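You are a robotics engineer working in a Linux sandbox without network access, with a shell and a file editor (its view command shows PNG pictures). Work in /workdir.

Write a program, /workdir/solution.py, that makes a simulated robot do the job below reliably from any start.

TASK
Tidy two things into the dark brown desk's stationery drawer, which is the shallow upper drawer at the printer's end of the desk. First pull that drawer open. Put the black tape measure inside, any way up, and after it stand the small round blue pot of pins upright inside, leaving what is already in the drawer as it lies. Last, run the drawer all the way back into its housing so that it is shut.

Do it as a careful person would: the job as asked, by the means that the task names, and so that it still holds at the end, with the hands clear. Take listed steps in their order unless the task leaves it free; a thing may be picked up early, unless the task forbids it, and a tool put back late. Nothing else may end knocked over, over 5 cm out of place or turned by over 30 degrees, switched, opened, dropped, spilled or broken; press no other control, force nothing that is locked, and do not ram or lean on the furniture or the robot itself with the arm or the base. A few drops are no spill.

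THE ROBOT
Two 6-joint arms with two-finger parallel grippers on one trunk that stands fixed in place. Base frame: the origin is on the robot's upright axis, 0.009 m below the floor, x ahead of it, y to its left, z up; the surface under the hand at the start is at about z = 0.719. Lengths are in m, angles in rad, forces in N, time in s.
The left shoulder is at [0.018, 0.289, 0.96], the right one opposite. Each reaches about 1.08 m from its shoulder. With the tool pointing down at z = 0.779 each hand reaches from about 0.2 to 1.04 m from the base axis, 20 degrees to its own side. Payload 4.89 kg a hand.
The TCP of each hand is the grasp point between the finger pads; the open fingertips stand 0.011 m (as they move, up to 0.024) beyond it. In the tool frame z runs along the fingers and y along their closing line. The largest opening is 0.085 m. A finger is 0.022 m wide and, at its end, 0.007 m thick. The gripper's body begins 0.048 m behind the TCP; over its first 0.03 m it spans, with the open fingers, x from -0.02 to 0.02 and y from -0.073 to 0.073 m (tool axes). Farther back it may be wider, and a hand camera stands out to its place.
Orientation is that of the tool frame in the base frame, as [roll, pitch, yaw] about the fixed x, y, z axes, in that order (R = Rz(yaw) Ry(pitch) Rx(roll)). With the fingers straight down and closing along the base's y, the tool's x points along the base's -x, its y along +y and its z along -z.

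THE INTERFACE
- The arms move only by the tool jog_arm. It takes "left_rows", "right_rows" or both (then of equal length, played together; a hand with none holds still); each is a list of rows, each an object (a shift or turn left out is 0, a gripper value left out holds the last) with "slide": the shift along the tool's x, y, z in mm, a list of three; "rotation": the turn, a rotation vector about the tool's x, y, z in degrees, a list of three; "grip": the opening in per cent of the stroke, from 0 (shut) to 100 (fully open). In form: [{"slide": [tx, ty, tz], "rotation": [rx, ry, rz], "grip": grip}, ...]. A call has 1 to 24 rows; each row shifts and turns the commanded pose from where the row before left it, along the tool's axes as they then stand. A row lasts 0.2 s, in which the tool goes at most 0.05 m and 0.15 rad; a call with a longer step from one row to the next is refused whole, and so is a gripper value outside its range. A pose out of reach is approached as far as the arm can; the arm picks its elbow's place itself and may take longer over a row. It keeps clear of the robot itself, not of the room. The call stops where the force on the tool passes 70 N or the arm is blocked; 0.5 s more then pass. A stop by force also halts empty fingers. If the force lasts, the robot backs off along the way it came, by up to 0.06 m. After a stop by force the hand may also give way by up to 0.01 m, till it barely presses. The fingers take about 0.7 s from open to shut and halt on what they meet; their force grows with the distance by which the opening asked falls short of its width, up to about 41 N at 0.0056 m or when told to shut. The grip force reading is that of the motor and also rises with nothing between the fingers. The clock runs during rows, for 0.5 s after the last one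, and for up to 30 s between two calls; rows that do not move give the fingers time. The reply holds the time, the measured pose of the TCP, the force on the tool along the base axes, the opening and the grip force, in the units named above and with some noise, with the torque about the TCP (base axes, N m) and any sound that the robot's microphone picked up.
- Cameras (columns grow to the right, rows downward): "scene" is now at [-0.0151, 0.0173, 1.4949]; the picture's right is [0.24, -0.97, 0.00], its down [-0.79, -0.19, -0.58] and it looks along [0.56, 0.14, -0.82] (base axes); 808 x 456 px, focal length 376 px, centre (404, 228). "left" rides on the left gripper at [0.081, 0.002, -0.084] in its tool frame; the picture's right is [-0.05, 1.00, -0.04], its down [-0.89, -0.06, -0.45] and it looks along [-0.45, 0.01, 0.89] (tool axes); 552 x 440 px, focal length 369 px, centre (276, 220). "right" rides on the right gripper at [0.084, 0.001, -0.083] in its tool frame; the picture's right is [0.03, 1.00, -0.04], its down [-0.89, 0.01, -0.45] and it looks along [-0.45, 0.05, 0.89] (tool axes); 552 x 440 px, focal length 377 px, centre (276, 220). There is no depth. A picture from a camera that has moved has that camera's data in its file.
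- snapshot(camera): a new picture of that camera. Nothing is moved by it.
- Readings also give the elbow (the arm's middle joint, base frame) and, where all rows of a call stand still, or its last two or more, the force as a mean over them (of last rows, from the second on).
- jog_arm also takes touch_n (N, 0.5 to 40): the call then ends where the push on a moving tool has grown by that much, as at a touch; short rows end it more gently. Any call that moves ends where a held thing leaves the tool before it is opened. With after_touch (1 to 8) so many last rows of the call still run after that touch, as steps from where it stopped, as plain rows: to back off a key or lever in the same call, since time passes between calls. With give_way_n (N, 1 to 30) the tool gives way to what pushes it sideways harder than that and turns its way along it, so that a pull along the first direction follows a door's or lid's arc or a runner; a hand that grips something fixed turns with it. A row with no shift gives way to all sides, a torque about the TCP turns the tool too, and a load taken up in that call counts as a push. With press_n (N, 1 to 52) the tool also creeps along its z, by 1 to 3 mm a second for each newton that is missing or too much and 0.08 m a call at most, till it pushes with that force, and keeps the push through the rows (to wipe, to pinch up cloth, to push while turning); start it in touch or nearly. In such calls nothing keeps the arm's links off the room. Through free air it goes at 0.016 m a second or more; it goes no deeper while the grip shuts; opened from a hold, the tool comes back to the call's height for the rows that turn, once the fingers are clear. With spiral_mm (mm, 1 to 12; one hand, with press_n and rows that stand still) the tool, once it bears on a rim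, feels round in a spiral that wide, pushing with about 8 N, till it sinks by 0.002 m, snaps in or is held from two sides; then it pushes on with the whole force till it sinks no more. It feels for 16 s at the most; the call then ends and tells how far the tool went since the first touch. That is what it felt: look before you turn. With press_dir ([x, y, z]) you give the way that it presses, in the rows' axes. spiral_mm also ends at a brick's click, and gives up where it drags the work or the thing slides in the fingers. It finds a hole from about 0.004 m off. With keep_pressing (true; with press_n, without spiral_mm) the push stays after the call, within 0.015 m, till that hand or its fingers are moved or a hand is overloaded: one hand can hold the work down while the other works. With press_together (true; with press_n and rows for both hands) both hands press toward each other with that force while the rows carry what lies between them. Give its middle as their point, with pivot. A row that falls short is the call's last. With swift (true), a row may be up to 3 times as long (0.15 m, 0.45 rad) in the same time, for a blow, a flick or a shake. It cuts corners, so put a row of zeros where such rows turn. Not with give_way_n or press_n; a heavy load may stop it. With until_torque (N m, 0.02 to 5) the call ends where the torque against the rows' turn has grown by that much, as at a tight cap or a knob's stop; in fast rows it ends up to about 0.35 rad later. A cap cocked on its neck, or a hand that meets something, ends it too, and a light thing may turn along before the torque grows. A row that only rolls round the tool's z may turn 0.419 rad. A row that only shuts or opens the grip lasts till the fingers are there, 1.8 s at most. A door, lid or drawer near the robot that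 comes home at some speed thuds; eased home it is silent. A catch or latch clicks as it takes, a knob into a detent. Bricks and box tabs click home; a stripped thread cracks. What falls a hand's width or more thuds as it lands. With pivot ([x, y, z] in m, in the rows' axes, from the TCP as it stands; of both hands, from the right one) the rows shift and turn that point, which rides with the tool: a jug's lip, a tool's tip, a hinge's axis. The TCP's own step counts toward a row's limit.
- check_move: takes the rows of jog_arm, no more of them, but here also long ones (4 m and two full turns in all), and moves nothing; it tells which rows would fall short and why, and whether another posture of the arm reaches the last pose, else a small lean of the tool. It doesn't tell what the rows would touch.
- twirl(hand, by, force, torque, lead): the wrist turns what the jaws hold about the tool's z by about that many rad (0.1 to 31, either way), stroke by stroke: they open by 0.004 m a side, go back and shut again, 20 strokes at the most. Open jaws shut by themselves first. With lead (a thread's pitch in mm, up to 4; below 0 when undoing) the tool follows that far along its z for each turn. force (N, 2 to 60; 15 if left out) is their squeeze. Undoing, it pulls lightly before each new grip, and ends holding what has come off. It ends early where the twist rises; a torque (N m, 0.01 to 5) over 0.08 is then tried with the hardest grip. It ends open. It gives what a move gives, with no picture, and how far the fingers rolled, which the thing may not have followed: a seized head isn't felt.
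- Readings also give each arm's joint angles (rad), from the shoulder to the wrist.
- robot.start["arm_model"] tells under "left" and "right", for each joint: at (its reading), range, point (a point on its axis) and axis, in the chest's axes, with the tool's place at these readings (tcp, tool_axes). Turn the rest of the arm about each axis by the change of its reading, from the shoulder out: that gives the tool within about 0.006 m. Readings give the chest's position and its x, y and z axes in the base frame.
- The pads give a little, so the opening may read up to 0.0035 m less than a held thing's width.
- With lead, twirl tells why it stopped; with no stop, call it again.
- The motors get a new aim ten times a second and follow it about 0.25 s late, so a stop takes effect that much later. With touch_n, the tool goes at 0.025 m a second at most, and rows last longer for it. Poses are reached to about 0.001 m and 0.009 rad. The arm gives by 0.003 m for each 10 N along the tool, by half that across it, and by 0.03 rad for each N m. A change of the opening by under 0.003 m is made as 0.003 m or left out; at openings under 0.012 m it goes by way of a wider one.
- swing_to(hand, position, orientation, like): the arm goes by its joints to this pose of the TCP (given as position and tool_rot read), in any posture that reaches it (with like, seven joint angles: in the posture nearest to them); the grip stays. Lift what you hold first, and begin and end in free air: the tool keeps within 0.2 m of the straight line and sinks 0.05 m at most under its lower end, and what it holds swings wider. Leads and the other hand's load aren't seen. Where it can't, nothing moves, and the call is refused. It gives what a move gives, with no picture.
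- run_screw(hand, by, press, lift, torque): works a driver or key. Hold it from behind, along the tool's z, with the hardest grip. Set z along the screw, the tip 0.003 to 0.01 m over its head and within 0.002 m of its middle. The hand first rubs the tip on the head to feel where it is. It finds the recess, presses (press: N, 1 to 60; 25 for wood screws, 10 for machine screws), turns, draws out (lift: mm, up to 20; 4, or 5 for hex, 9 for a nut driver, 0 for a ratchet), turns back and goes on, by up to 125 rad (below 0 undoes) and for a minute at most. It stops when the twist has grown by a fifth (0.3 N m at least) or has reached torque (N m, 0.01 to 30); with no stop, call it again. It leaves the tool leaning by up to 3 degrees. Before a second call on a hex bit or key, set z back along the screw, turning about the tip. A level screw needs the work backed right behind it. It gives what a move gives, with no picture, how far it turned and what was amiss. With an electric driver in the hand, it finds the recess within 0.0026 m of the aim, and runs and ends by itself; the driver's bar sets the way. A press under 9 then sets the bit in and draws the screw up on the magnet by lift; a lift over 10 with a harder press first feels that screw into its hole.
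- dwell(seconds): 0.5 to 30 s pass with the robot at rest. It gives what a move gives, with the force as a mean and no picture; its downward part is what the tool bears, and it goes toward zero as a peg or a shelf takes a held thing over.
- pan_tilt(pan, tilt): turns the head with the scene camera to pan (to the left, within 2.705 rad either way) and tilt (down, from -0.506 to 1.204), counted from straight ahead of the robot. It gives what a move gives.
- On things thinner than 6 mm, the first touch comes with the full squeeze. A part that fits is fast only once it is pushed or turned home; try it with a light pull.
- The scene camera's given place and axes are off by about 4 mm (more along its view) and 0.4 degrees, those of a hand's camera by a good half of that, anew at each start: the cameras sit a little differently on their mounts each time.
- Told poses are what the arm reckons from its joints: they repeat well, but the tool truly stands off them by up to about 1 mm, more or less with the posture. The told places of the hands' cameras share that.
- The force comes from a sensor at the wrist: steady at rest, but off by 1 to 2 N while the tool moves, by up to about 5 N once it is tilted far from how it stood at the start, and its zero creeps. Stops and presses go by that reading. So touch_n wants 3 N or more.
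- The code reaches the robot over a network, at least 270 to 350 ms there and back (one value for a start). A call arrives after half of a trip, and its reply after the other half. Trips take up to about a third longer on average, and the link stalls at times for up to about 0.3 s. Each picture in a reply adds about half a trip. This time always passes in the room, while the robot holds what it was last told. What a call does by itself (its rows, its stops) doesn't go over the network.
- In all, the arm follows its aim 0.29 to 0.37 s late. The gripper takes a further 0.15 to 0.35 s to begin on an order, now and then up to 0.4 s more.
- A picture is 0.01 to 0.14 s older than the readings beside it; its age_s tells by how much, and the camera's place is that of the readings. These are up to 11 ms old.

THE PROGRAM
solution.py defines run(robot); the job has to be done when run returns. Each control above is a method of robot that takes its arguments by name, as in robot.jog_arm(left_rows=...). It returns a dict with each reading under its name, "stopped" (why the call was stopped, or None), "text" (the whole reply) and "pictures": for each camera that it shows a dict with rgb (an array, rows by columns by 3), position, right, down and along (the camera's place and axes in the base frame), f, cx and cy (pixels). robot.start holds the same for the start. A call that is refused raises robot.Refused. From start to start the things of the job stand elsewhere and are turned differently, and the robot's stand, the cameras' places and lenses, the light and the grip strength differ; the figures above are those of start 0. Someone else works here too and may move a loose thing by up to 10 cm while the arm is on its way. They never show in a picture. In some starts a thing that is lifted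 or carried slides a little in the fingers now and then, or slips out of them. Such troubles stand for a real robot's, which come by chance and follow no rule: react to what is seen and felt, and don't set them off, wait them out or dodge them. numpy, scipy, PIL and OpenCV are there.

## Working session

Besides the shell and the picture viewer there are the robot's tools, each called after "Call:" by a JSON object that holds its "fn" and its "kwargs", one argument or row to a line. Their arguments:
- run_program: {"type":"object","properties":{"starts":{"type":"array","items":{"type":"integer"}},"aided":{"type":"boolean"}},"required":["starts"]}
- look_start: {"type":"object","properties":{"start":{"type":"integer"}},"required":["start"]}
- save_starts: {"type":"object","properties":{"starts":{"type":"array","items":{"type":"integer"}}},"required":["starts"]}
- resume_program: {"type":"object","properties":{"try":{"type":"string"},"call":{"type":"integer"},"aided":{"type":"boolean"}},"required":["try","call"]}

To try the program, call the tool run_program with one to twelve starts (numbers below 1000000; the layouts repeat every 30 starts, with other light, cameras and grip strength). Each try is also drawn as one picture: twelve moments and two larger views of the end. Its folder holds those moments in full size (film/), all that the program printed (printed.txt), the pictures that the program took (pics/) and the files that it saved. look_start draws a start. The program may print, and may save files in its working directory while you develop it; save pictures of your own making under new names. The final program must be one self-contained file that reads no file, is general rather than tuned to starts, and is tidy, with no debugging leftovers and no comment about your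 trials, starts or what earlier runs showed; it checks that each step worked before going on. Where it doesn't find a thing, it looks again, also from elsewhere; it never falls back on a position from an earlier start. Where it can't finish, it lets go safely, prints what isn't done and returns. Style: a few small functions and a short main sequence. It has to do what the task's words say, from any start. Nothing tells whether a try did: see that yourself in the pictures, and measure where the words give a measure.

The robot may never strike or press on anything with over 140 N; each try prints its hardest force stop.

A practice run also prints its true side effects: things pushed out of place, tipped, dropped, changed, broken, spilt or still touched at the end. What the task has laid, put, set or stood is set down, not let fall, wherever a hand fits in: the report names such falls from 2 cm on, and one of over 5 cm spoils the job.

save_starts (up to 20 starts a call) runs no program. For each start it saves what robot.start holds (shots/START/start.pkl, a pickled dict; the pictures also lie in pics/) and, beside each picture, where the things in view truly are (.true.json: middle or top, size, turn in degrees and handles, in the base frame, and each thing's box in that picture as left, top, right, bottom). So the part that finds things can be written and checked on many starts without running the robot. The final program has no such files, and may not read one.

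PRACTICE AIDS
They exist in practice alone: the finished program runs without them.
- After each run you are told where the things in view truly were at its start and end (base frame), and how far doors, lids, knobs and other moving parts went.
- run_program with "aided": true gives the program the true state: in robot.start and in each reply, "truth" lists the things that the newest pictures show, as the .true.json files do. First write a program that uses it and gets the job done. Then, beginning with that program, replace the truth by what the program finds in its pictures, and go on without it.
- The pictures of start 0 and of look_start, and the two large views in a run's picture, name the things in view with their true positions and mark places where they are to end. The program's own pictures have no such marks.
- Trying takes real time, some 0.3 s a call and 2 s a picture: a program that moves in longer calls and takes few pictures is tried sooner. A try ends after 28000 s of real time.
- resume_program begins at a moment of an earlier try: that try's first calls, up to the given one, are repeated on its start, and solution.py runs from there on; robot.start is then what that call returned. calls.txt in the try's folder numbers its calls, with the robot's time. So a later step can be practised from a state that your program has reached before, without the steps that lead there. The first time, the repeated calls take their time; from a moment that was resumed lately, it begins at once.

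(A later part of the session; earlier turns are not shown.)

View /tmp/s344.png

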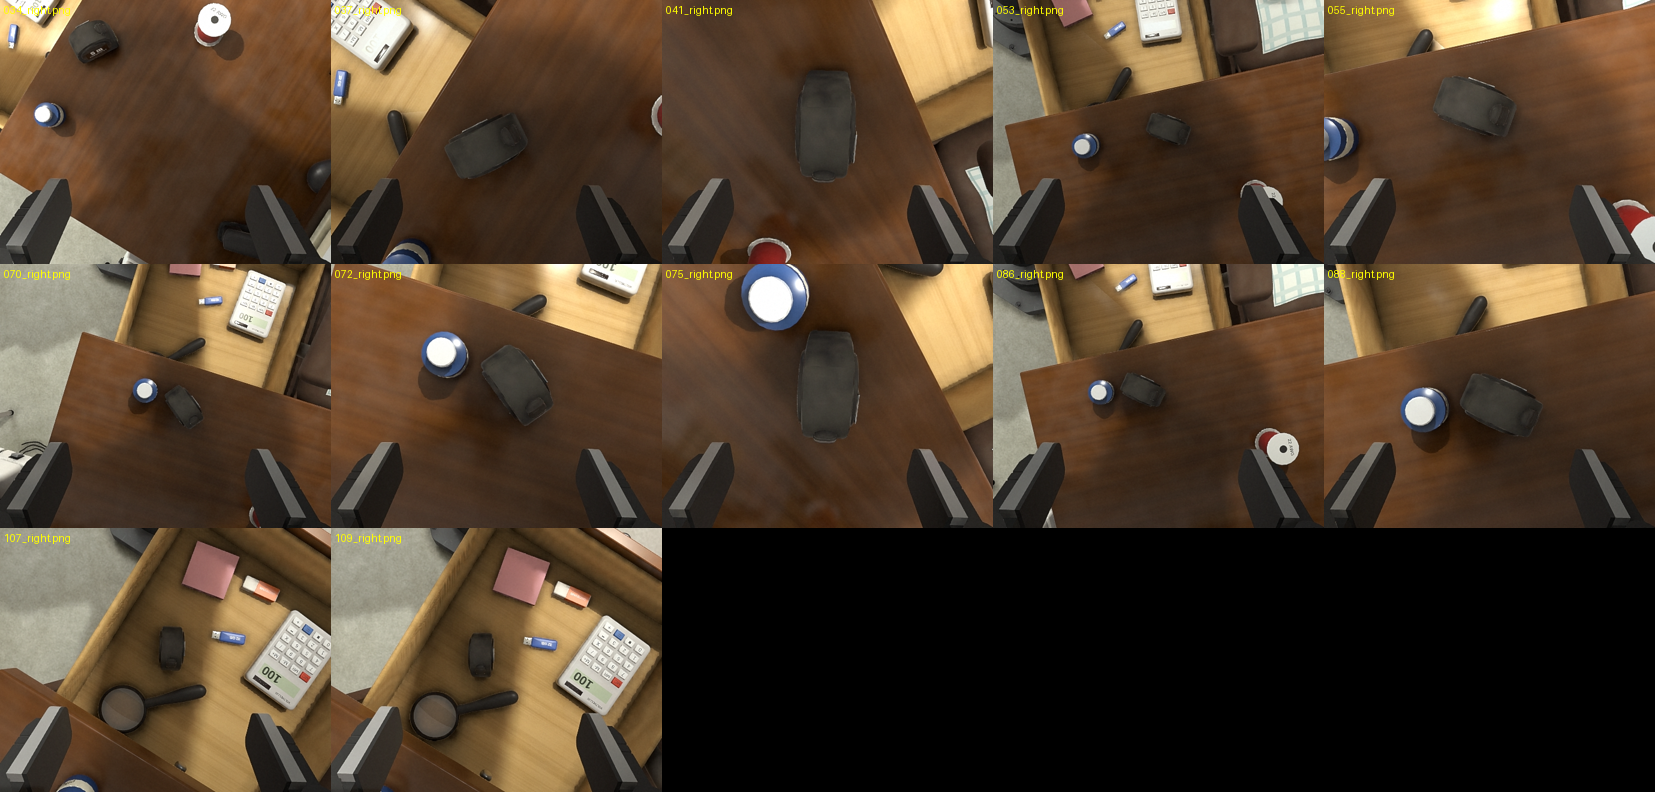

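View /tmp/s348.png

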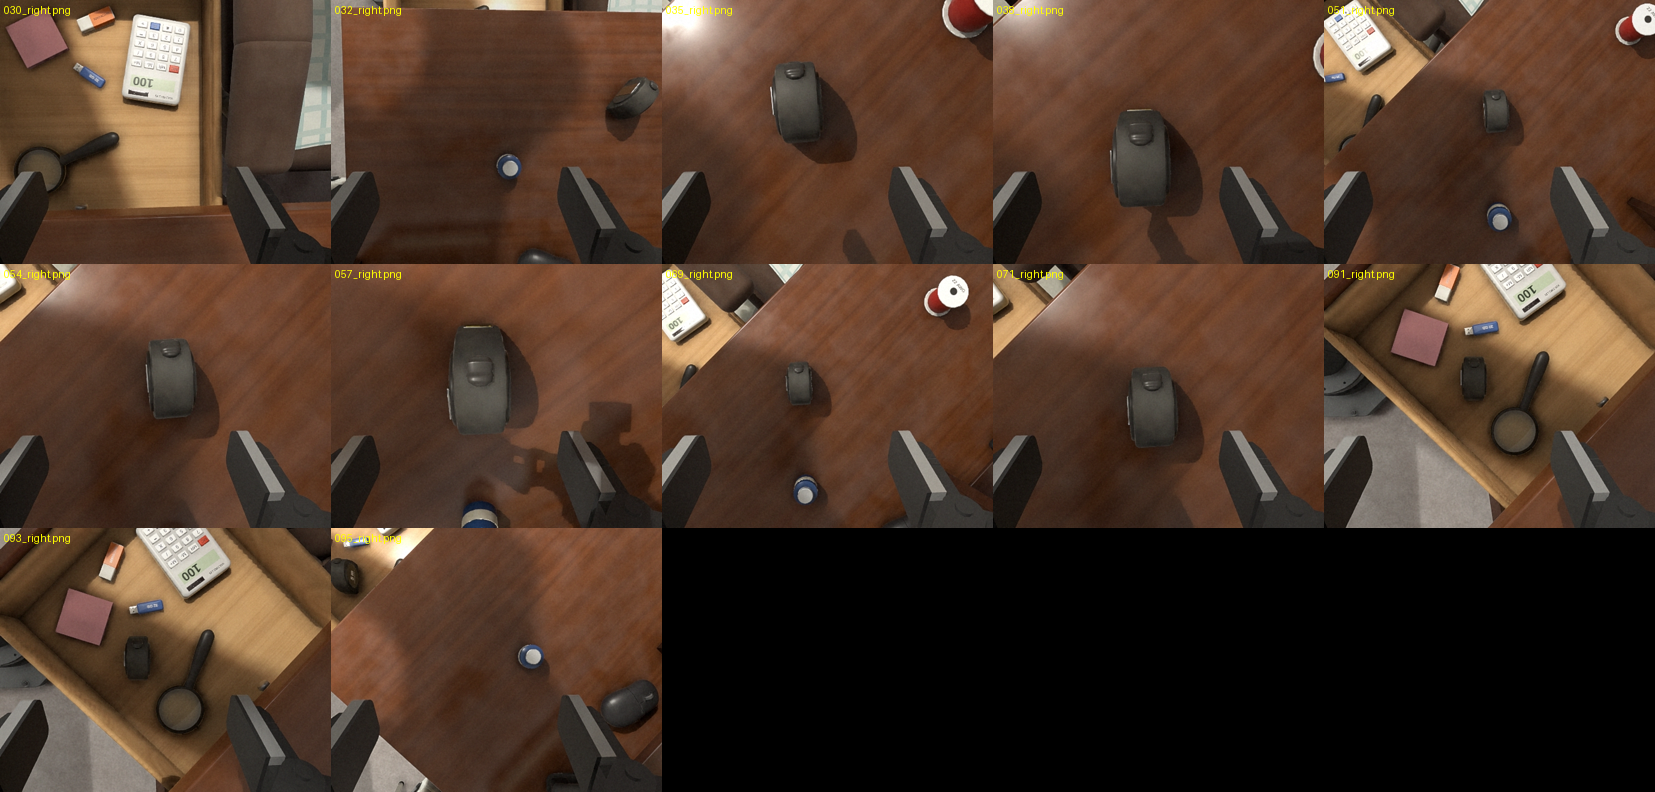

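View /tmp/s349.png

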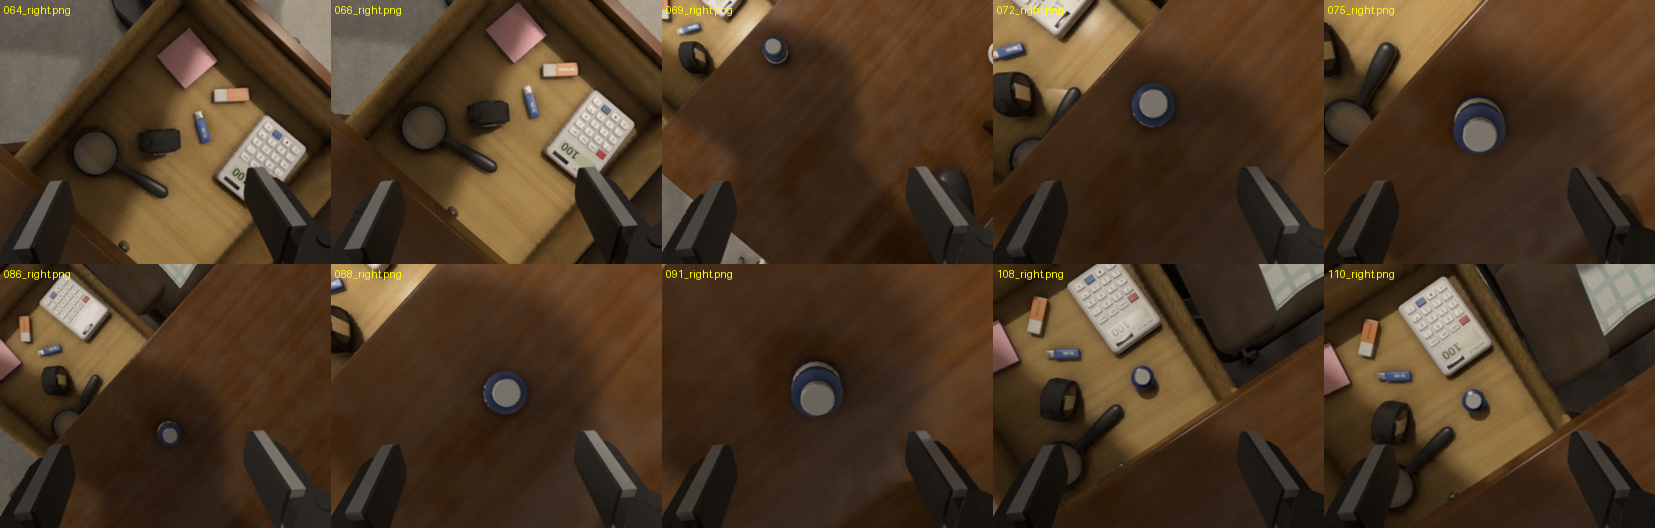

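```bash
cd /workdir && cat > solution.py <<'EOF'
def run(robot):
    s = robot.start
    print("stopped:", s.get("stopped"))
    print(s.get("text", "")[:900])
EOF
python3 - <<'EOF'
import glob
for run in ["047_start348","047_start349","042_start352","042_start357","042_start358","044_start334","044_start338","044_start332","044_start339","044_start333"]:
    L=[l.split() for l in open(f"/workdir/runs/{run}/calls.txt")]
    out=[];prev=0
    for l in L:
        t=float(l[1]); out.append(f"{l[0]}:{'S' if l[3]=='snapshot' else round(t-prev,1)}"); prev=t
    print(run,' '.join(out[20:]));print()
EOF
```

```text
047_start348 21:S 22:2.7 23:S 24:4.2 25:S 26:4.3 27:S 28:6.6 29:S 30:2.2 31:4.0 32:1.8 33:1.8 34:3.0 35:2.3 36:2.3 37:1.7 38:2.4 39:S 40:3.7 41:S 42:5.5 43:S 44:2.6 45:4.0 46:1.8 47:1.9 48:2.0 49:2.1 50:1.8 51:2.5 52:S 53:4.1 54:S 55:5.4 56:1.8 57:4.0 58:2.5 59:1.8 60:3.8 61:3.6 62:3.3 63:3.6 64:1.7 65:2.3 66:2.4 67:1.5 68:2.3 69:S 70:2.4 71:S 72:5.0 73:S 74:3.4 75:S 76:4.9 77:S 78:2.7 79:4.4 80:2.6 81:1.9 82:3.1 83:3.1 84:3.3 85:4.1 86:1.8 87:2.2 88:2.6 89:1.7 90:2.3 91:S 92:2.9 93:S 94:5.4 95:2.7 96:2.1 97:2.4 98:5.4 99:5.9 100:2.6 101:1.7 102:1.4 103:3.0 104:S 105:3.2 106:S 107:2.7

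047_start349 21:2.6 22:3.7 23:S 24:2.4 25:S 26:4.5 27:S 28:3.8 29:S 30:4.2 31:5.8 32:2.8 33:2.2 34:S 35:2.1 36:4.1 37:2.2 38:1.8 39:3.9 40:3.3 41:3.2 42:4.0 43:1.8 44:2.2 45:2.6 46:1.2 47:3.3 48:S 49:2.2 50:S 51:5.8 52:S 53:3.5 54:S 55:11.5 56:S 57:2.3 58:4.4 59:2.4 60:2.0 61:2.2 62:1.2 63:1.6 64:2.9 65:S 66:3.3 67:S 68:9.2 69:S 70:2.4 71:4.5 72:2.4 73:2.0 74:1.7 75:3.0 76:3.4 77:4.0 78:1.6 79:2.3 80:2.6 81:1.8 82:2.1 83:S 84:3.0 85:S 86:5.0 87:2.7 88:2.2 89:2.5 90:5.4 91:5.8 92:3.3 93:1.6 94:1.4 95:2.8 96:S 97:3.2 98:S 99:2.5

042_start352 21:2.6 22:3.6 23:S 24:2.3 25:S 26:4.5 27:S 28:3.5 29:S 30:4.3 31:5.5 32:2.1 33:S 34:2.6 35:3.9 36:2.5 37:1.8 38:2.9 39:2.9 40:3.1 41:4.0 42:1.8 43:2.2 44:2.6 45:1.6 46:2.3 47:S 48:2.7 49:S 50:4.8 51:S 52:3.6 53:S 54:4.6 55:S 56:2.5 57:3.7 58:1.2 59:2.1 60:1.7 61:2.8 62:S 63:3.2 64:S 65:4.2 66:S 67:2.5 68:4.4 69:1.8 70:2.0 71:2.0 72:3.2 73:3.4 74:2.8 75:1.8 76:2.2 77:2.4 78:1.6 79:2.2 80:S 81:2.6 82:S 83:4.3 84:2.6 85:2.2 86:2.4 87:5.5 88:5.8 89:4.1 90:1.6 91:1.3 92:2.8 93:S 94:3.1 95:S 96:2.5

042_start357 21:2.6 22:3.6 23:S 24:2.2 25:S 26:4.5 27:S 28:3.9 29:S 30:4.1 31:S 32:6.7 33:S 34:2.0 35:4.0 36:2.8 37:1.8 38:1.9 39:2.2 40:1.6 41:2.4 42:S 43:3.2 44:S 45:14.5 46:S 47:1.5 48:4.6 49:2.2 50:2.0 51:3.9 52:2.6 53:3.3 54:3.3 55:1.6 56:2.1 57:2.6 58:1.2 59:1.7 60:S 61:2.4 62:S 63:4.7 64:S 65:3.5 66:S 67:5.6 68:S 69:2.3 70:4.5 71:2.4 72:1.9 73:4.0 74:3.7 75:3.4 76:3.8 77:1.7 78:2.2 79:2.6 80:1.8 81:1.8 82:S 83:2.8 84:S 85:4.2 86:2.6 87:2.2 88:2.4 89:5.3 90:5.7 91:3.3 92:1.5 93:1.4 94:2.8 95:S 96:3.1 97:S 98:2.6

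042_start358 21:2.5 22:3.6 23:S 24:2.4 25:4.9 26:2.1 27:S 28:3.7 29:S 30:6.5 31:3.5 32:5.7 33:3.3 34:S 35:3.5 36:S 37:4.1 38:S 39:1.8 40:3.9 41:2.3 42:1.8 43:1.1 44:1.9 45:2.0 46:1.1 47:2.4 48:S 49:3.6 50:S 51:3.9 52:1.1 53:3.9 54:2.0 55:1.7 56:5.1 57:3.3 58:3.1 59:3.5 60:1.6 61:2.0 62:2.3 63:1.1 64:3.0 65:S 66:2.4 67:S 68:5.3 69:S 70:3.2 71:S 72:3.1 73:S 74:3.0 75:S 76:3.9 77:S 78:10.4 79:S 80:2.4 81:4.3 82:2.0 83:1.9 84:3.3 85:1.9 86:2.1 87:1.5 88:5.7 89:1.5 90:S 91:3.1 92:S 93:11.1 94:3.5 95:S 96:2.4 97:4.3 98:2.3 99:1.8 100:1.7 101:2.6 102:3.3 103:3.9 104:1.5 105:2.1 106:2.5 107:1.5 108:2.5 109:S 110:2.9 111:S 112:7.0 113:1.9 114:5.7 115:1.3 116:2.5 117:2.0 118:2.3 119:5.3 120:5.7 121:3.5 122:1.5 123:1.3 124:2.6 125:S 126:3.0 127:S 128:2.4

044_start334 21:2.5 22:3.7 23:S 24:2.5 25:S 26:4.5 27:S 28:3.7 29:S 30:9.1 31:S 32:2.4 33:4.0 34:2.1 35:1.9 36:2.5 37:3.5 38:3.2 39:4.0 40:1.9 41:2.2 42:2.6 43:1.8 44:2.4 45:S 46:2.0 47:S 48:5.4 49:S 50:3.9 51:S 52:4.9 53:S 54:2.3 55:4.5 56:2.2 57:2.0 58:2.3 59:1.2 60:1.6 61:3.0 62:S 63:3.7 64:S 65:3.5 66:5.9 67:1.4 68:2.0 69:S 70:2.6 71:4.4 72:2.5 73:2.0 74:4.7 75:2.6 76:3.4 77:4.0 78:1.6 79:2.2 80:2.7 81:1.6 82:3.1 83:S 84:3.1 85:S 86:5.2 87:2.6 88:2.3 89:2.3 90:5.4 91:5.8 92:3.5 93:1.6 94:1.4 95:2.9 96:S 97:3.2 98:S 99:2.5

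044_start338 21:2.5 22:3.6 23:S 24:2.2 25:S 26:4.4 27:S 28:4.1 29:S 30:13.1 31:S 32:2.4 33:4.0 34:2.3 35:1.9 36:1.7 37:2.6 38:3.1 39:3.8 40:1.7 41:2.2 42:2.5 43:1.7 44:2.6 45:S 46:2.2 47:S 48:4.3 49:S 50:3.4 51:S 52:6.6 53:S 54:2.7 55:4.3 56:2.3 57:1.8 58:1.9 59:2.2 60:1.5 61:2.4 62:S 63:3.2 64:S 65:4.4 66:S 67:2.6 68:4.4 69:2.3 70:2.0 71:1.7 72:3.7 73:3.4 74:3.9 75:1.7 76:2.2 77:2.5 78:1.6 79:2.2 80:S 81:2.7 82:S 83:4.7 84:2.6 85:2.1 86:2.1 87:5.4 88:5.7 89:3.7 90:2.1 91:1.4 92:2.8 93:S 94:3.1 95:S 96:2.5

044_start332 21:1.9 22:S 23:2.1 24:2.1 25:2.5 26:1.5 27:2.4 28:1.5 29:2.5 30:3.7 31:S 32:2.4 33:S 34:4.5 35:S 36:5.6 37:S 38:3.9 39:S 40:3.6 41:S 42:11.4 43:5.8 44:1.6 45:2.0 46:S 47:3.1 48:5.6 49:2.1 50:S 51:3.7 52:S 53:10.7 54:5.9 55:1.9 56:2.0 57:1.2 58:4.1 59:2.9 60:1.8 61:3.9 62:3.1 63:3.3 64:4.1 65:2.1 66:2.2 67:2.6 68:1.3 69:3.9 70:S 71:2.6 72:S 73:5.8 74:S 75:3.5 76:S 77:4.2 78:S 79:2.6 80:4.6 81:2.0 82:2.0 83:2.8 84:3.4 85:3.6 86:3.7 87:1.9 88:2.2 89:2.5 90:1.8 91:2.4 92:S 93:2.5 94:S 95:4.8 96:2.6 97:2.2 98:2.4 99:5.5 100:5.8 101:3.5 102:1.6 103:1.5 104:2.9 105:S 106:3.3 107:S 108:2.6

044_start339 21:S 22:2.9 23:S 24:4.1 25:S 26:5.4 27:S 28:4.2 29:S 30:6.9 31:S 32:2.3 33:3.9 34:2.5 35:1.8 36:3.6 37:3.6 38:3.1 39:3.9 40:1.6 41:2.3 42:2.6 43:1.6 44:2.3 45:S 46:2.3 47:S 48:4.9 49:S 50:4.5 51:S 52:3.5 53:S 54:4.7 55:5.8 56:1.2 57:2.0 58:S 59:3.4 60:5.4 61:1.9 62:S 63:3.8 64:S 65:5.9 66:5.8 67:5.8 68:5.8 69:1.2 70:2.8 71:S 72:2.2 73:4.5 74:2.6 75:2.0 76:4.3 77:2.8 78:3.4 79:4.0 80:1.6 81:2.2 82:2.6 83:1.6 84:1.7 85:S 86:2.8 87:S 88:7.0 89:5.7 90:2.6 91:2.1 92:2.5 93:5.3 94:6.0 95:3.4 96:1.6 97:1.4 98:2.8 99:S 100:3.2 101:S 102:2.5

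044_start333 21:S 22:2.8 23:S 24:4.1 25:S 26:3.6 27:S 28:3.2 29:5.8 30:5.8 31:1.5 32:2.6 33:S 34:4.8 35:S 36:2.6 37:4.0 38:1.8 39:1.8 40:5.5 41:3.3 42:3.2 43:4.0 44:1.9 45:2.2 46:2.6 47:1.8 48:2.2 49:3.1 50:2.2 51:S 52:2.5 53:S 54:4.5 55:S 56:2.7 57:5.7 58:2.4 59:S 60:3.5 61:S 62:4.1 63:S 64:2.2 65:4.5 66:2.5 67:2.0 68:4.3 69:3.0 70:3.4 71:4.0 72:2.2 73:2.2 74:2.6 75:1.6 76:3.4 77:S 78:2.5 79:S 80:6.7 81:3.1 82:2.6 83:2.2 84:2.4 85:5.4 86:5.9 87:2.5 88:2.0 89:1.5 90:2.8 91:S 92:3.3 93:S 94:2.6
```

Call:
{"fn": "resume_program", "kwargs": {
  "try": "047_start344",
  "call": 35
}}

```text
start 344: the program ran to its end; ended at 80 s after 0 calls; force stops 0; side effects: tape measure is still touched; picture: runs/048_start344/film.png
truly, at the start (base frame, m): desk right top drawer middle [0.877, -0.216, 0.562], slid to 0.0 (shut 0.0, open 0.38); tape measure middle [0.79, -0.077, 0.748], turned 20.0 degrees; pot of pins middle [0.698, -0.186, 0.737], turned -77.0 degrees; copy holder middle [1.049, -0.481, 1.019], turned -129.0 degrees
truly, at the end (base frame, m): desk right top drawer middle [0.595, 0.016, 0.562], slid to 0.3654 (shut 0.0, open 0.38); tape measure middle [0.791, -0.078, 0.748], turned 19.0 degrees; inside of the desk right top drawer top [0.637, -0.02, 0.536], turned -129.0 degrees; pot of pins middle [0.698, -0.186, 0.737], turned -77.0 degrees; wire spool middle [0.988, -0.074, 0.74], turned -39.0 degrees; desk right writing slide middle [0.899, -0.235, 0.666], slid to 0.0 (shut 0.0, open 0.3); ruler middle [0.789, -0.147, 0.537], turned -132.0 degrees; magnifying glass middle [0.646, -0.109, 0.545], turned -84.0 degrees; usb stick middle [0.551, 0.035, 0.54], turned -107.0 degrees; calculator middle [0.603, 0.137, 0.546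], turned -133.0 degrees; eraser middle [0.476, 0.098, 0.542], turned -121.0 degrees; sticky notes middle [0.435, 0.016, 0.541], turned -117.0 degrees; desk right file drawer middle [0.867, -0.209, 0.337], slid to 0.0 (shut 0.0, open 0.4)
truly, parts that move: desk right top drawer slides from 0 (shut) to 380 (open) mm: 0 at the start, 0 to 365.4 on the way, 365.4 at the end; desk right writing slide slides from 0 (shut) to 300 (open) mm: 0 at the start, 0 to 0 on the way, 0 at the end; desk right file drawer slides from 0 (shut) to 400 (open) mm: 0 at the start, 0 to 0 on the way, 0 at the end; stapler arm turns from 0 (shut) to 9 (open) degrees: -0 at the start, -0 to -0 on the way, -0 at the end
stopped: None
time_s: 79.4
left_position: [0.4193, 0.2964, 1.4304]
left_tool_rot: [3.141, -0.002, 2.808]
left_contact_force: [0.7, 0.2, 0.1]
left_mean force: [0.43, 0.15, 0.09]
left_ft_torque: [-0.04, 0.12, 0.02]
left_gripper_width: 0.0851
left_grasp_force: 0.0
left_joint angles: [-0.028, -0.024, 0.0, 0.771, 0.745, 1.573, -0.361]
left_elbow: [0.05, 0.413, 1.3851]
right_position: [0.788, -0.0781, 0.7582]
right_tool_rot: [3.14, -0.002, -2.808]
right_contact_force: [-1.2, 0.3, 1.4]
right_mean force: [-0.23, 0.42, 0.24]
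right_ft_torque: [-0.07, 0.12, 0.02]
right_gripper_width: 0.0319
right_grasp_force: 20.8
right_joint angles: [0.272, 0.983, 0.0, 1.112, 2.093, 1.571, -0.061]
right_elbow: [0.399, -0.3181, 1.1959]
right joints allow a turn about the tool's z of: [2.967, -2.967]
chest position: [0.0001, 0.0001, 0.9601]
chest axes: [[1.0, 0.0, 0.0], [0.0, 1.0, 0.0], [0.0, 0.0, 1.0]]
head pan, tilt: [0.0, 0.85
```

Call:
{"fn": "resume_program", "kwargs": {
  "try": "047_start344",
  "call": 36
}}

```text
start 344: the program ran to its end; ended at 81 s after 0 calls; force stops 0; side effects: tape measure is still touched; picture: runs/049_start344/film.png
truly, at the start (base frame, m): desk right top drawer middle [0.877, -0.216, 0.562], slid to 0.0 (shut 0.0, open 0.38); tape measure middle [0.79, -0.077, 0.748], turned 20.0 degrees; pot of pins middle [0.698, -0.186, 0.737], turned -77.0 degrees; copy holder middle [1.049, -0.481, 1.019], turned -129.0 degrees
truly, at the end (base frame, m): desk right top drawer middle [0.595, 0.016, 0.562], slid to 0.3654 (shut 0.0, open 0.38); tape measure middle [0.79, -0.078, 0.823], turned 19.0 degrees; inside of the desk right top drawer top [0.637, -0.02, 0.536], turned -129.0 degrees; pot of pins middle [0.698, -0.186, 0.737], turned -77.0 degrees; wire spool middle [0.988, -0.074, 0.74], turned -39.0 degrees; desk right writing slide middle [0.899, -0.235, 0.666], slid to 0.0 (shut 0.0, open 0.3); ruler middle [0.789, -0.147, 0.537], turned -132.0 degrees; magnifying glass middle [0.646, -0.109, 0.545], turned -84.0 degrees; usb stick middle [0.551, 0.035, 0.54], turned -107.0 degrees; calculator middle [0.603, 0.137, 0.546], turned -133.0 degrees
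truly, parts that move: desk right top drawer slides from 0 (shut) to 380 (open) mm: 0 at the start, 0 to 365.4 on the way, 365.4 at the end; desk right writing slide slides from 0 (shut) to 300 (open) mm: 0 at the start, 0 to 0 on the way, 0 at the end; desk right file drawer slides from 0 (shut) to 400 (open) mm: 0 at the start, 0 to 0 on the way, 0 at the end
stopped: None
time_s: 81.1
left_position: [0.4194, 0.2964, 1.4303]
left_tool_rot: [3.141, -0.002, 2.808]
left_contact_force: [0.4, 0.2, 0.0]
left_ft_torque: [-0.05, 0.07, 0.02]
left_gripper_width: 0.0851
left_grasp_force: 0.2
left_joint angles: [-0.028, -0.024, 0.0, 0.771, 0.745, 1.573, -0.361]
left_elbow: [0.05, 0.4133, 1.385]
right_position: [0.7875, -0.0784, 0.8325]
right_tool_rot: [3.141, -0.002, -2.808]
right_contact_force: [-0.3, 0.2, -2.7]
right_ft_torque: [-0.04, -0.04, 0.0]
right_gripper_width: 0.0319
right_grasp_force: 20.9
right_joint angles: [0.271, 0.894, 0.0, 1.075, 1.967, 1.571, -0.061]
right_elbow: [0.3771, -0.324, 1.2261]
right joints allow a turn about the tool's z of: [2.967, -2.967]
chest position: [0.0002, 0.0001, 0.9601]
chest axes: [[1.0, 0.0, -0.0001], [0.0, 1.0, 0.0], [0.0001, 0.0, 1.0]]
head pan, tilt: [0.0, 0.85]
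```

Call:
{"fn": "resume_program", "kwargs": {
  "try": "047_start344",
  "call": 49
}}

```text
start 344: the program ran to its end; ended at 115 s after 0 calls; force stops 0; side effects: tape measure is still touched; picture: runs/050_start344/film.png
truly, at the start (base frame, m): desk right top drawer middle [0.877, -0.216, 0.562], slid to 0.0 (shut 0.0, open 0.38); tape measure middle [0.79, -0.077, 0.748], turned 20.0 degrees; pot of pins middle [0.698, -0.186, 0.737], turned -77.0 degrees; copy holder middle [1.049, -0.481, 1.019], turned -129.0 degrees
truly, at the end (base frame, m): desk right top drawer middle [0.595, 0.016, 0.562], slid to 0.3654 (shut 0.0, open 0.38); tape measure middle [0.693, -0.194, 0.823], turned 5.0 degrees; inside of the desk right top drawer top [0.637, -0.02, 0.536], turned -129.0 degrees; pot of pins middle [0.698, -0.186, 0.737], turned -77.0 degrees; desk right writing slide middle [0.899, -0.235, 0.666], slid to 0.0 (shut 0.0, open 0.3); magnifying glass middle [0.646, -0.109, 0.545], turned -84.0 degrees; ruler middle [0.789, -0.147, 0.537], turned -132.0 degrees; wire spool middle [0.988, -0.074, 0.74], turned -39.0 degrees; usb stick middle [0.551, 0.035, 0.54], turned -107.0 degrees; stapler middle [1.031, -0.45, 0.731], turned 162.0 degrees; calculator middle [0.603, 0.137, 0.546], turned -133.0 degrees; sticky notes middle [0.435, 0.016, 0.541], turned -117.0 degrees
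truly, parts that move: desk right top drawer slides from 0 (shut) to 380 (open) mm: 0 at the start, 0 to 365.4 on the way, 365.4 at the end; desk right writing slide slides from 0 (shut) to 300 (open) mm: 0 at the start, 0 to 0 on the way, 0 at the end; desk right file drawer slides from 0 (shut) to 400 (open) mm: 0 at the start, 0 to 0 on the way, 0 at the end
stopped: None
time_s: 114.5
left_position: [0.4193, 0.2963, 1.4304]
left_tool_rot: [3.141, -0.002, 2.808]
left_contact_force: [0.5, -0.3, 0.3]
left_ft_torque: [0.05, 0.09, -0.01]
left_gripper_width: 0.0851
left_grasp_force: 0.2
left_joint angles: [-0.028, -0.024, 0.0, 0.771, 0.745, 1.573, -0.361]
left_elbow: [0.05, 0.4133, 1.385]
right_position: [0.7065, -0.1917, 0.8319]
right_tool_rot: [3.134, -0.005, -3.05]
right_contact_force: [0.0, -0.1, -2.8]
right_ft_torque: [0.01, -0.02, -0.01]
right_gripper_width: 0.0319
right_grasp_force: 20.9
right_joint angles: [0.141, 0.639, 0.0, 1.548, 2.182, 1.564, 0.051]
right_elbow: [0.3101, -0.378, 1.3011]
right joints allow a turn about the tool's z of: [2.967, -2.967]
chest position: [0.0001, 0.0001, 0.9601]
chest axes: [[1.0, -0.0001, 0.0], [0.0001, 1.0, 0.0], [0.0, 0.0, 1.0]]
head pan, tilt: [0.0, 0.85]
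```

```bash
cd /workdir && cp dev/solution_v042.py.txt solution.py && cmp solution.py runs/047_start344/solution.py && echo restored; sed -n 300,338p solution.py; for r in 047_start344 047_start348 047_start349 042_start357 042_start358 044_start334 044_start338; do echo $r; ls runs/$r/film | tr '\n' ' '; echo; done; cat dev/build.sh; grep -l -i "left the\|leaves\|slip" runs/*/printed.txt | tail -30
```

```text
restored

    def room_to_rise(self, poses, *obstacles):
        """The least room on the way straight up from each pose."""
        return np.min([self.room(poses + share * (above(poses) - poses), *obstacles) for share in eased(4)], 0)

    def jog(self, rows, **options):
        """Play rows; returns whether they ran to their end. After a hitch, the links get a wider berth."""
        for done in range(0, len(rows), 24):
            reply = self.robot.jog_arm(**{f"{self.name}_rows": rows[done:done + 24]}, **options)
            self.state.update(reply)
            self.berth += 0.01 * self.blocked
            if reply["stopped"] or self.blocked:
                return False
        return True

    def move(self, goal, speed=0.2, **options):
        """Go straight to a pose, easing in and out; returns whether it got there."""
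        start = self.pose
        change, askew = self.unwound(goal) - start, Rotation.from_matrix(tool_axes(start).T @ self.rotation)
        steps = np.linalg.norm(change[:3]) / (0.2 * speed), (np.linalg.norm(change[3:]) + askew.magnitude()) / 0.12
        shares = eased(int(1.5 * max(steps)) + 1)
        path = start + np.outer(shares, change)
        turns = tool_axes(path) @ Rotation.from_rotvec(np.outer(1 - shares, askew.as_rotvec())).as_matrix()
        return self.jog([{"slide": (1000 * shift[:3] @ before).tolist(),
                          "rotation": Rotation.from_matrix(before.T @ after).as_rotvec(degrees=True).tolist()}
                         for shift, before, after in zip(np.diff(path, axis=0), turns, turns[1:])], **options)

    def route(self, goal):
        """The stops of a clear way to a pose, if any: straight, turning nearer the shoulder, or by a known pose."""
        start, goal = self.pose, self.unwound(goal)
        middle, ways = (start + goal) / 2, [[goal]]
        for share in (0.1, 0.2, 0.3, 0.45):
            place = middle[:3] + share * (self.shoulder + 0.2 * UP - middle[:3])
            leant_turn = np.array([[*place, *pose[3:]] for pose in (start, goal)])
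            upright_turn = leant_turn * [1, 1, 1, 1, 0]
            ways += [[*leant_turn, goal], [*upright_turn, goal]]
        ways += [[known, goal] for known in (self.rest, *self.visited[:4])]
        at_start, at_goal = self.room(np.array([start, goal]), FURNITURE) - 0.002
        margins = np.clip(at_goal, 0, 0.015), 0, -self.berth
047_start344
00_0s.png 01_17s.png 02_40s.png 03_60s.png 04_83s.png 05_108s.png 06_122s.png 07_153s.png 08_185s.png 09_220s.png 10_257s.png 11_295s.png 
047_start348
00_0s.png 01_18s.png 02_39s.png 03_52s.png 04_75s.png 05_95s.png 06_113s.png 07_138s.png 08_165s.png 09_190s.png 10_228s.png 11_262s.png 
047_start349
00_0s.png 01_18s.png 02_32s.png 03_56s.png 04_75s.png 05_94s.png 06_107s.png 07_129s.png 08_160s.png 09_193s.png 10_216s.png 11_251s.png 
042_start357
00_0s.png 01_17s.png 02_30s.png 03_52s.png 04_66s.png 05_86s.png 06_111s.png 07_134s.png 08_151s.png 09_180s.png 10_205s.png 11_239s.png 
042_start358
00_0s.png 01_17s.png 02_33s.png 03_52s.png 04_76s.png 05_99s.png 06_128s.png 07_157s.png 08_190s.png 09_232s.png 10_272s.png 11_321s.png 
044_start334
00_0s.png 01_18s.png 02_31s.png 03_55s.png 04_80s.png 05_93s.png 06_116s.png 07_132s.png 08_158s.png 09_189s.png 10_211s.png 11_243s.png 
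044_start338
00_0s.png 01_17s.png 02_30s.png 03_52s.png 04_75s.png 05_93s.png 06_105s.png 07_133s.png 08_149s.png 09_179s.png 10_203s.png 11_230s.png 
#!/bin/bash
cd /workdir
cat dev/p1.py dev/p2.py dev/p3.py dev/p4.py > solution.py
if [ "$1" != clean ]; then cat dev/spy.py $2 dev/wrap.py >> solution.py; fi
python3 -m py_compile solution.py && wc -l solution.py
runs/046_start332/printed.txt
```

View /workdir/runs/047_start344/film.png

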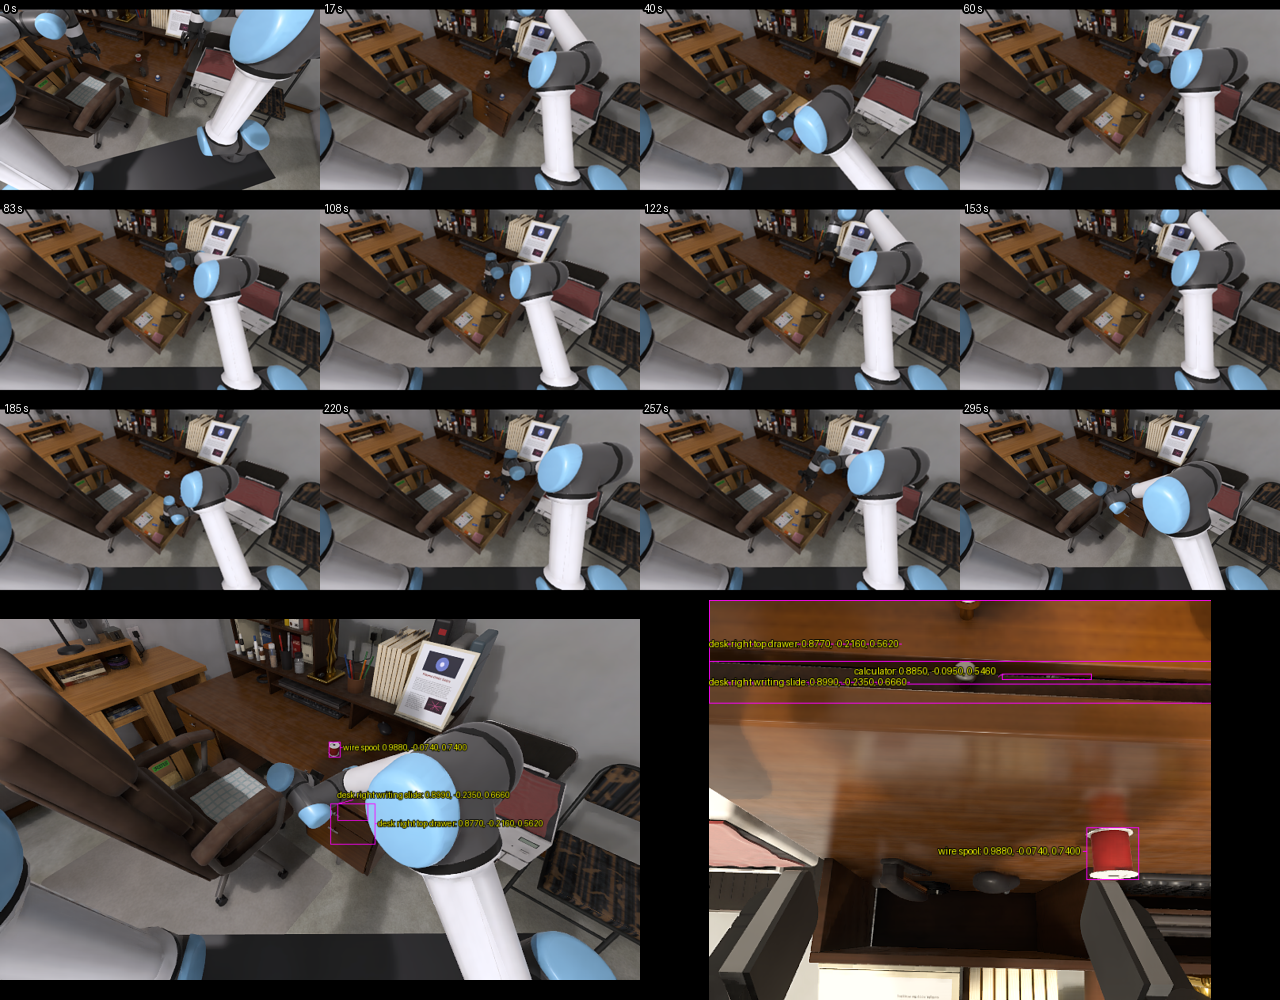

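```bash
cd /workdir && cat runs/046_start332/printed.txt | head -20; cat dev/spy.py dev/wrap.py; grep -h -i "stopped\|STOP" runs/0[23]*/printed.txt | sed 's/[-0-9.]\+/N/g' | cut -c1-400 | sed 's/.*\(stop[a-z]*.*\)/\1/I' | cut -c1-140 | sort | uniq -c | sort -rn | head -20
```

```text
{'position': [0.4766, 0.0704, 0.6169], 'tool_rot': [-3.038, 0.07, 2.051], 'contact_force': [14.4, 20.1, -6.0], 'ft_torque': [0.05, 0.1, -0.21], 'gripper_width': 0.0452, 'grasp_force': 28.6} stopped in row 24 (right hand): the held thing left the tool; the commanded pose is now the measured one None


class Spy:
    def __init__(s, robot):
        s._r = robot; s.start = robot.start; s.Refused = robot.Refused; s.truth = {}; s.shots = []; s.tag = ''
        s._take(robot.start)
    def _take(s, rep):
        for t in rep.get('truth') or []: s.truth[t['name']] = t
    def __getattr__(s, n):
        f = getattr(s._r, n)
        def g(**k):
            import sys
            rep = f(**k); s._take(rep)
            fr = sys._getframe(1); names = []
            while fr and fr.f_code.co_name not in ('run', 'main'):
                if fr.f_code.co_name not in ('jog', 'look', 'g', '<genexpr>'): names.append(fr.f_code.co_name)
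                fr = fr.f_back
            who = '<'.join(names[:3])
            if n == 'snapshot':
                p = rep['pictures'][k['camera']]
                s.shots.append(dict(tag=s.tag, who=who, position=[float(v) for v in p['position']], truth=dict(s.truth)))
                import json; json.dump(s.shots, open('shots.json', 'w'))
                print('  snap', len(s.shots), who, s.tag)
            elif 'right_position' in rep:
                extra = {a: b for a, b in rep.items() if not a.startswith(('left', 'right', 'chest', 'head', 'text', 'time', 'truth', 'pictures', 'stopped'))}
                h = 'left' if 'left_rows' in k else 'right'
                print(f"  {rep['time_s']} {h[0]} {who} {len(k.get(h+'_rows', []))} p{rep[h+'_position']} F{rep[h+'_contact_force']} w{rep[h+'_gripper_width']} g{rep[h+'_grasp_force']}", rep['stopped'] or '', ['stopped '+l for l in rep['text'].split('\n') if 'out of reach' in l] or '', extra or '')
            return rep
        return g


main = run


def run(robot):
    import contextlib, traceback, pickle
    spy = Spy(robot); G = globals(); keep = []; notes = []; B = []
    np.set_printoptions(precision=3, suppress=True, linewidth=200)
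    def true_frame():
        D = spy.truth.get('desk right top drawer')
        if not D: return None
        H = np.array(D['handles'][0]); a = np.array(D['centre']) - H; a[2] = 0; a /= np.linalg.norm(a); H = H + a * D['now']
        axes = np.array([a, np.cross([0, 0, 1], a), [0, 0, 1]]).T
        return H - axes @ np.array([-.006, .231, -.11]), axes
    def hook(name, after):
        f = G[name]
        def g(*a, **k):
            r = f(*a, **k); after(r, *a); return r
        g.__name__ = name; G[name] = g
    def corner(kind):
        def after(r, pics, *a):
            c, sc = (r, 0) if kind == 'rough' else r
            F = (pics[0] if kind == 'rough' else pics).frame; T = true_frame(); e = ''
            if T: d = T[1].T @ F.axes @ about_z(c[2]); e = np.r_[((F.to_base(np.r_[c[:2], 0]) - T[0]) @ T[1]), np.degrees(np.arctan2(d[1, 0], d[0, 0]))]
            print('##', kind, c, round(sc, 2), 'err', e)
        return after
    def on_spot(r, pic, thing, surface, least):
        t = spy.truth.get(thing.name); e = ''
        if t: c = pic.frame.from_base(t['centre']); e = f"true {c} yaw {t['yaw']} tilt {t['tilt']} err {(r.place[:2] - c[:2]) * 1000 if r else ''}"
        print('## spot', thing.name, 'desk' if surface is DESK else 'drawer', r and (round(float(r.score), 2), [l is r.lie for l in thing.lies].index(True), r.place), e)
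    hook('rough_corner', corner('rough')); hook('exact_corner', corner('exact')); hook('spot', on_spot)
    hook('fit_bar', lambda r, *a: print('## bar', (r[0] - HANDLE) * 1000, round(r[1], 2)))
    hook('take', lambda r, arm, *a: (print('## take', r, arm.name, *a), notes.append(f"take:{int(bool(r))}{arm.name[0]}")))
    hook('carry', lambda r, arm, *a: (print('## carry', bool(r), *a), notes.append(f"carry:{int(bool(r))}")))
    init = Picture.__init__
    def pinit(s, data, arms):
        init(s, data, arms)
        keep.append(dict(position=list(data['position']), origin=s.frame.origin, axes=s.frame.axes, arms={a.name: {k: v for k, v in a.state.items() if k.startswith((a.name, 'chest'))} for a in arms}))
    Picture.__init__ = pinit
    with open('log.txt', 'w') as f, contextlib.redirect_stdout(f):
        try: main(spy)
        except Exception: traceback.print_exc(file=f)
    pickle.dump(keep, open('frames.pkl', 'wb'))
    print([l[:150] for l in open('log.txt').read().split('\n') if l[:1].isalpha()][-1], *notes, len(spy.shots), 'pics')
      2 Stopped, as the tape measure could not be put in the drawerN Not done: put the tape measure in, stand the pot of pins in, shut the drawerN t
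      2 Stopped, as the pot of pins could not be put in the drawerN Not done: stand the pot of pins in, shut the drawerN take:Nr carry:N take:Nr car
      1 stops so far: N
      1 stopped in row N (right hand): the arm was blocked (forearm on someth']
      1 stopped in row N (left hand): the force on the tool changed by as much as was asked; the ']
      1 stopped in row N (left hand): the arm was blocked; the commanded pose is now the measured one
      1 Stopped, as the pot of pins was not foundN Not done: stand the pot of pins in, shut the drawerN take:Nl carry:N take:Nl carry:N N pics
      1 Stopped, as the pot of pins could not be put in the drawerN Not done: stand the pot of pins in, shut the drawerN take:Nr carry:N take:Nr tak
```

```bash
cd /workdir && grep -H "held thing left" runs/*/log.txt | cut -c1-220 | tail -40; dev/build.sh debug
```

```text
runs/014_start17/log.txt:  92.5 r move<carry<put_away 4 p[0.8998, -0.3761, 0.8317] F[-0.6, 0.1, 0.9] w0.0 g29.5 stopped in row 4 (right hand): the held thing left the tool; the commanded pose is now the measured one 
runs/014_start17/log.txt:  119.2 r move<carry<put_away 17 p[0.7845, -0.2807, 0.8327] F[-0.7, -0.7, 1.0] w0.0 g28.5 stopped in row 9 (right hand): the held thing left the tool; the commanded pose is now the measured one 
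runs/014_start17/log.txt:  146.5 r move<carry<put_away 14 p[0.7491, -0.2367, 0.8321] F[-0.4, 0.2, 0.3] w0.0 g26.3 stopped in row 7 (right hand): the held thing left the tool; the commanded pose is now the measured one 
runs/014_start2/log.txt:  121.9 r move<carry<put_away 4 p[1.009, -0.4609, 0.8254] F[-0.3, 0.2, 0.8] w0.0 g18.4 stopped in row 4 (right hand): the held thing left the tool; the commanded pose is now the measured one 
runs/018_start17/log.txt:  97.6 r move<carry<put_away 17 p[0.7355, -0.2383, 0.8311] F[0.1, -0.4, 1.2] w0.0 g29.3 stopped in row 11 (right hand): the held thing left the tool; the commanded pose is now the measured one  
runs/024_start17/log.txt:  94.3 r move<bring<carry 17 p[0.8565, -0.3389, 0.8321] F[-0.5, -0.1, 1.5] w0.0 g29.1 stopped in row 5 (right hand): the held thing left the tool; the commanded pose is now the measured one  
runs/027_start6/log.txt:  79.3 r move<bring<carry 3 p[0.9421, -0.3138, 0.8332] F[-0.3, -0.3, -0.7] w0.0216 g0.2 stopped in row 3 (right hand): the held thing left the tool; the commanded pose is now the measured one  
runs/030_start17/log.txt:  192.6 r move<bring<bring 5 p[0.7755, -0.2362, 0.832] F[0.5, 0.1, 0.3] w0.0565 g0.0 stopped in row 5 (right hand): the held thing left the tool; the commanded pose is now the measured one  
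runs/030_start17/log.txt:  238.1 r move<bring<bring 10 p[0.6726, -0.1532, 0.8316] F[0.5, 0.4, 0.8] w0.0169 g1.9 stopped in row 7 (right hand): the held thing left the tool; the commanded pose is now the measured one  
runs/030_start5/log.txt:  88.5 r bring<carry<transfer 7 p[0.7996, -0.2164, 0.8197] F[1.0, -0.8, 0.3] w0.0 g26.4 stopped in row 5 (right hand): the held thing left the tool; the commanded pose is now the measured one  
runs/032_start17/log.txt:  100.0 r move<bring<carry 13 p[0.7528, -0.2505, 0.8313] F[-0.2, -0.5, 1.1] w0.0 g19.5 stopped in row 8 (right hand): the held thing left the tool; the commanded pose is now the measured one  
runs/032_start17/log.txt:  152.9 r move<bring<bring 4 p[0.8169, -0.3094, 0.8321] F[-0.2, 0.1, 0.3] w0.0 g26.5 stopped in row 4 (right hand): the held thing left the tool; the commanded pose is now the measured one  
runs/032_start17/log.txt:  253.6 r move<bring<carry 11 p[0.8019, -0.1851, 0.8311] F[-0.1, -0.8, 0.6] w0.0281 g0.9 stopped in row 11 (right hand): the held thing left the tool; the commanded pose is now the measured one  
runs/032_start5/log.txt:  144.2 r move<bring<bring 5 p[0.5812, -0.1598, 0.8341] F[-0.1, -0.2, -0.2] w0.0484 g1.8 stopped in row 5 (right hand): the held thing left the tool; the commanded pose is now the measured one  
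runs/033_start7/log.txt:  147.9 r move<bring<bring 14 p[0.4387, -0.0203, 0.643] F[0.0, -0.3, 0.3] w0.0328 g2.3 stopped in row 6 (right hand): the held thing left the tool; the commanded pose is now the measured one  
runs/035_start2/log.txt:  111.2 r move<bring<carry 11 p[0.9158, -0.4167, 0.8261] F[0.0, -0.4, 0.9] w0.0 g18.5 stopped in row 5 (right hand): the held thing left the tool; the commanded pose is now the measured one  
runs/035_start2/log.txt:  287.1 r move<bring<bring 11 p[0.6832, -0.3445, 0.8273] F[0.3, 0.5, 0.6] w0.0259 g1.2 stopped in row 11 (right hand): the held thing left the tool; the commanded pose is now the measured one  
runs/035_start6/log.txt:  82.3 r move<bring<carry 3 p[0.942, -0.3133, 0.8319] F[0.5, -0.3, -0.9] w0.0216 g0.0 stopped in row 3 (right hand): the held thing left the tool; the commanded pose is now the measured one  
runs/035_start93/log.txt:  51.2 r move<run_drawer<open_drawer 22 p[0.4592, 0.2999, 0.6116] F[-0.6, 0.6, 0.1] w0.0319 g2.0 stopped in row 15 (right hand): the held thing left the tool; the commanded pose is now the measur
runs/035_start93/log.txt:  66.0 r move<run_drawer<open_drawer 10 p[0.3384, 0.3168, 0.6096] F[-0.2, -0.3, -0.1] w0.0293 g2.1 stopped in row 10 (right hand): the held thing left the tool; the commanded pose is now the meas
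runs/036_start2/log.txt:  94.8 r move<bring<carry 14 p[0.6487, -0.291, 0.8271] F[-0.3, -0.4, 0.8] w0.0 g18.0 stopped in row 6 (right hand): the held thing left the tool; the commanded pose is now the measured one  
runs/036_start26/log.txt:  161.5 r move<bring<carry 13 p[0.7028, -0.2859, 0.8286] F[0.2, 0.8, -1.2] w0.0 g11.7 stopped in row 13 (right hand): the held thing left the tool; the commanded pose is now the measured one  
runs/036_start27/log.txt:  138.9 r move<bring<carry 16 p[0.9585, -0.1861, 0.8228] F[0.9, -0.8, -0.6] w0.0 g28.3 stopped in row 1 (right hand): the held thing left the tool; the commanded pose is now the measured one  
runs/038_start301/log.txt:  84.3 r move<bring<carry 12 p[0.6083, -0.2316, 0.8237] F[0.8, -0.6, 0.2] w0.0 g17.1 stopped in row 6 (right hand): the held thing left the tool; the commanded pose is now the measured one  
runs/038_start303/log.txt:  168.6 r move<bring<carry 16 p[0.6465, -0.5325, 0.8201] F[-0.2, 0.6, -0.6] w0.0 g1.9 stopped in row 6 (right hand): the held thing left the tool; the commanded pose is now the measured one  {'h
985 solution.py
```

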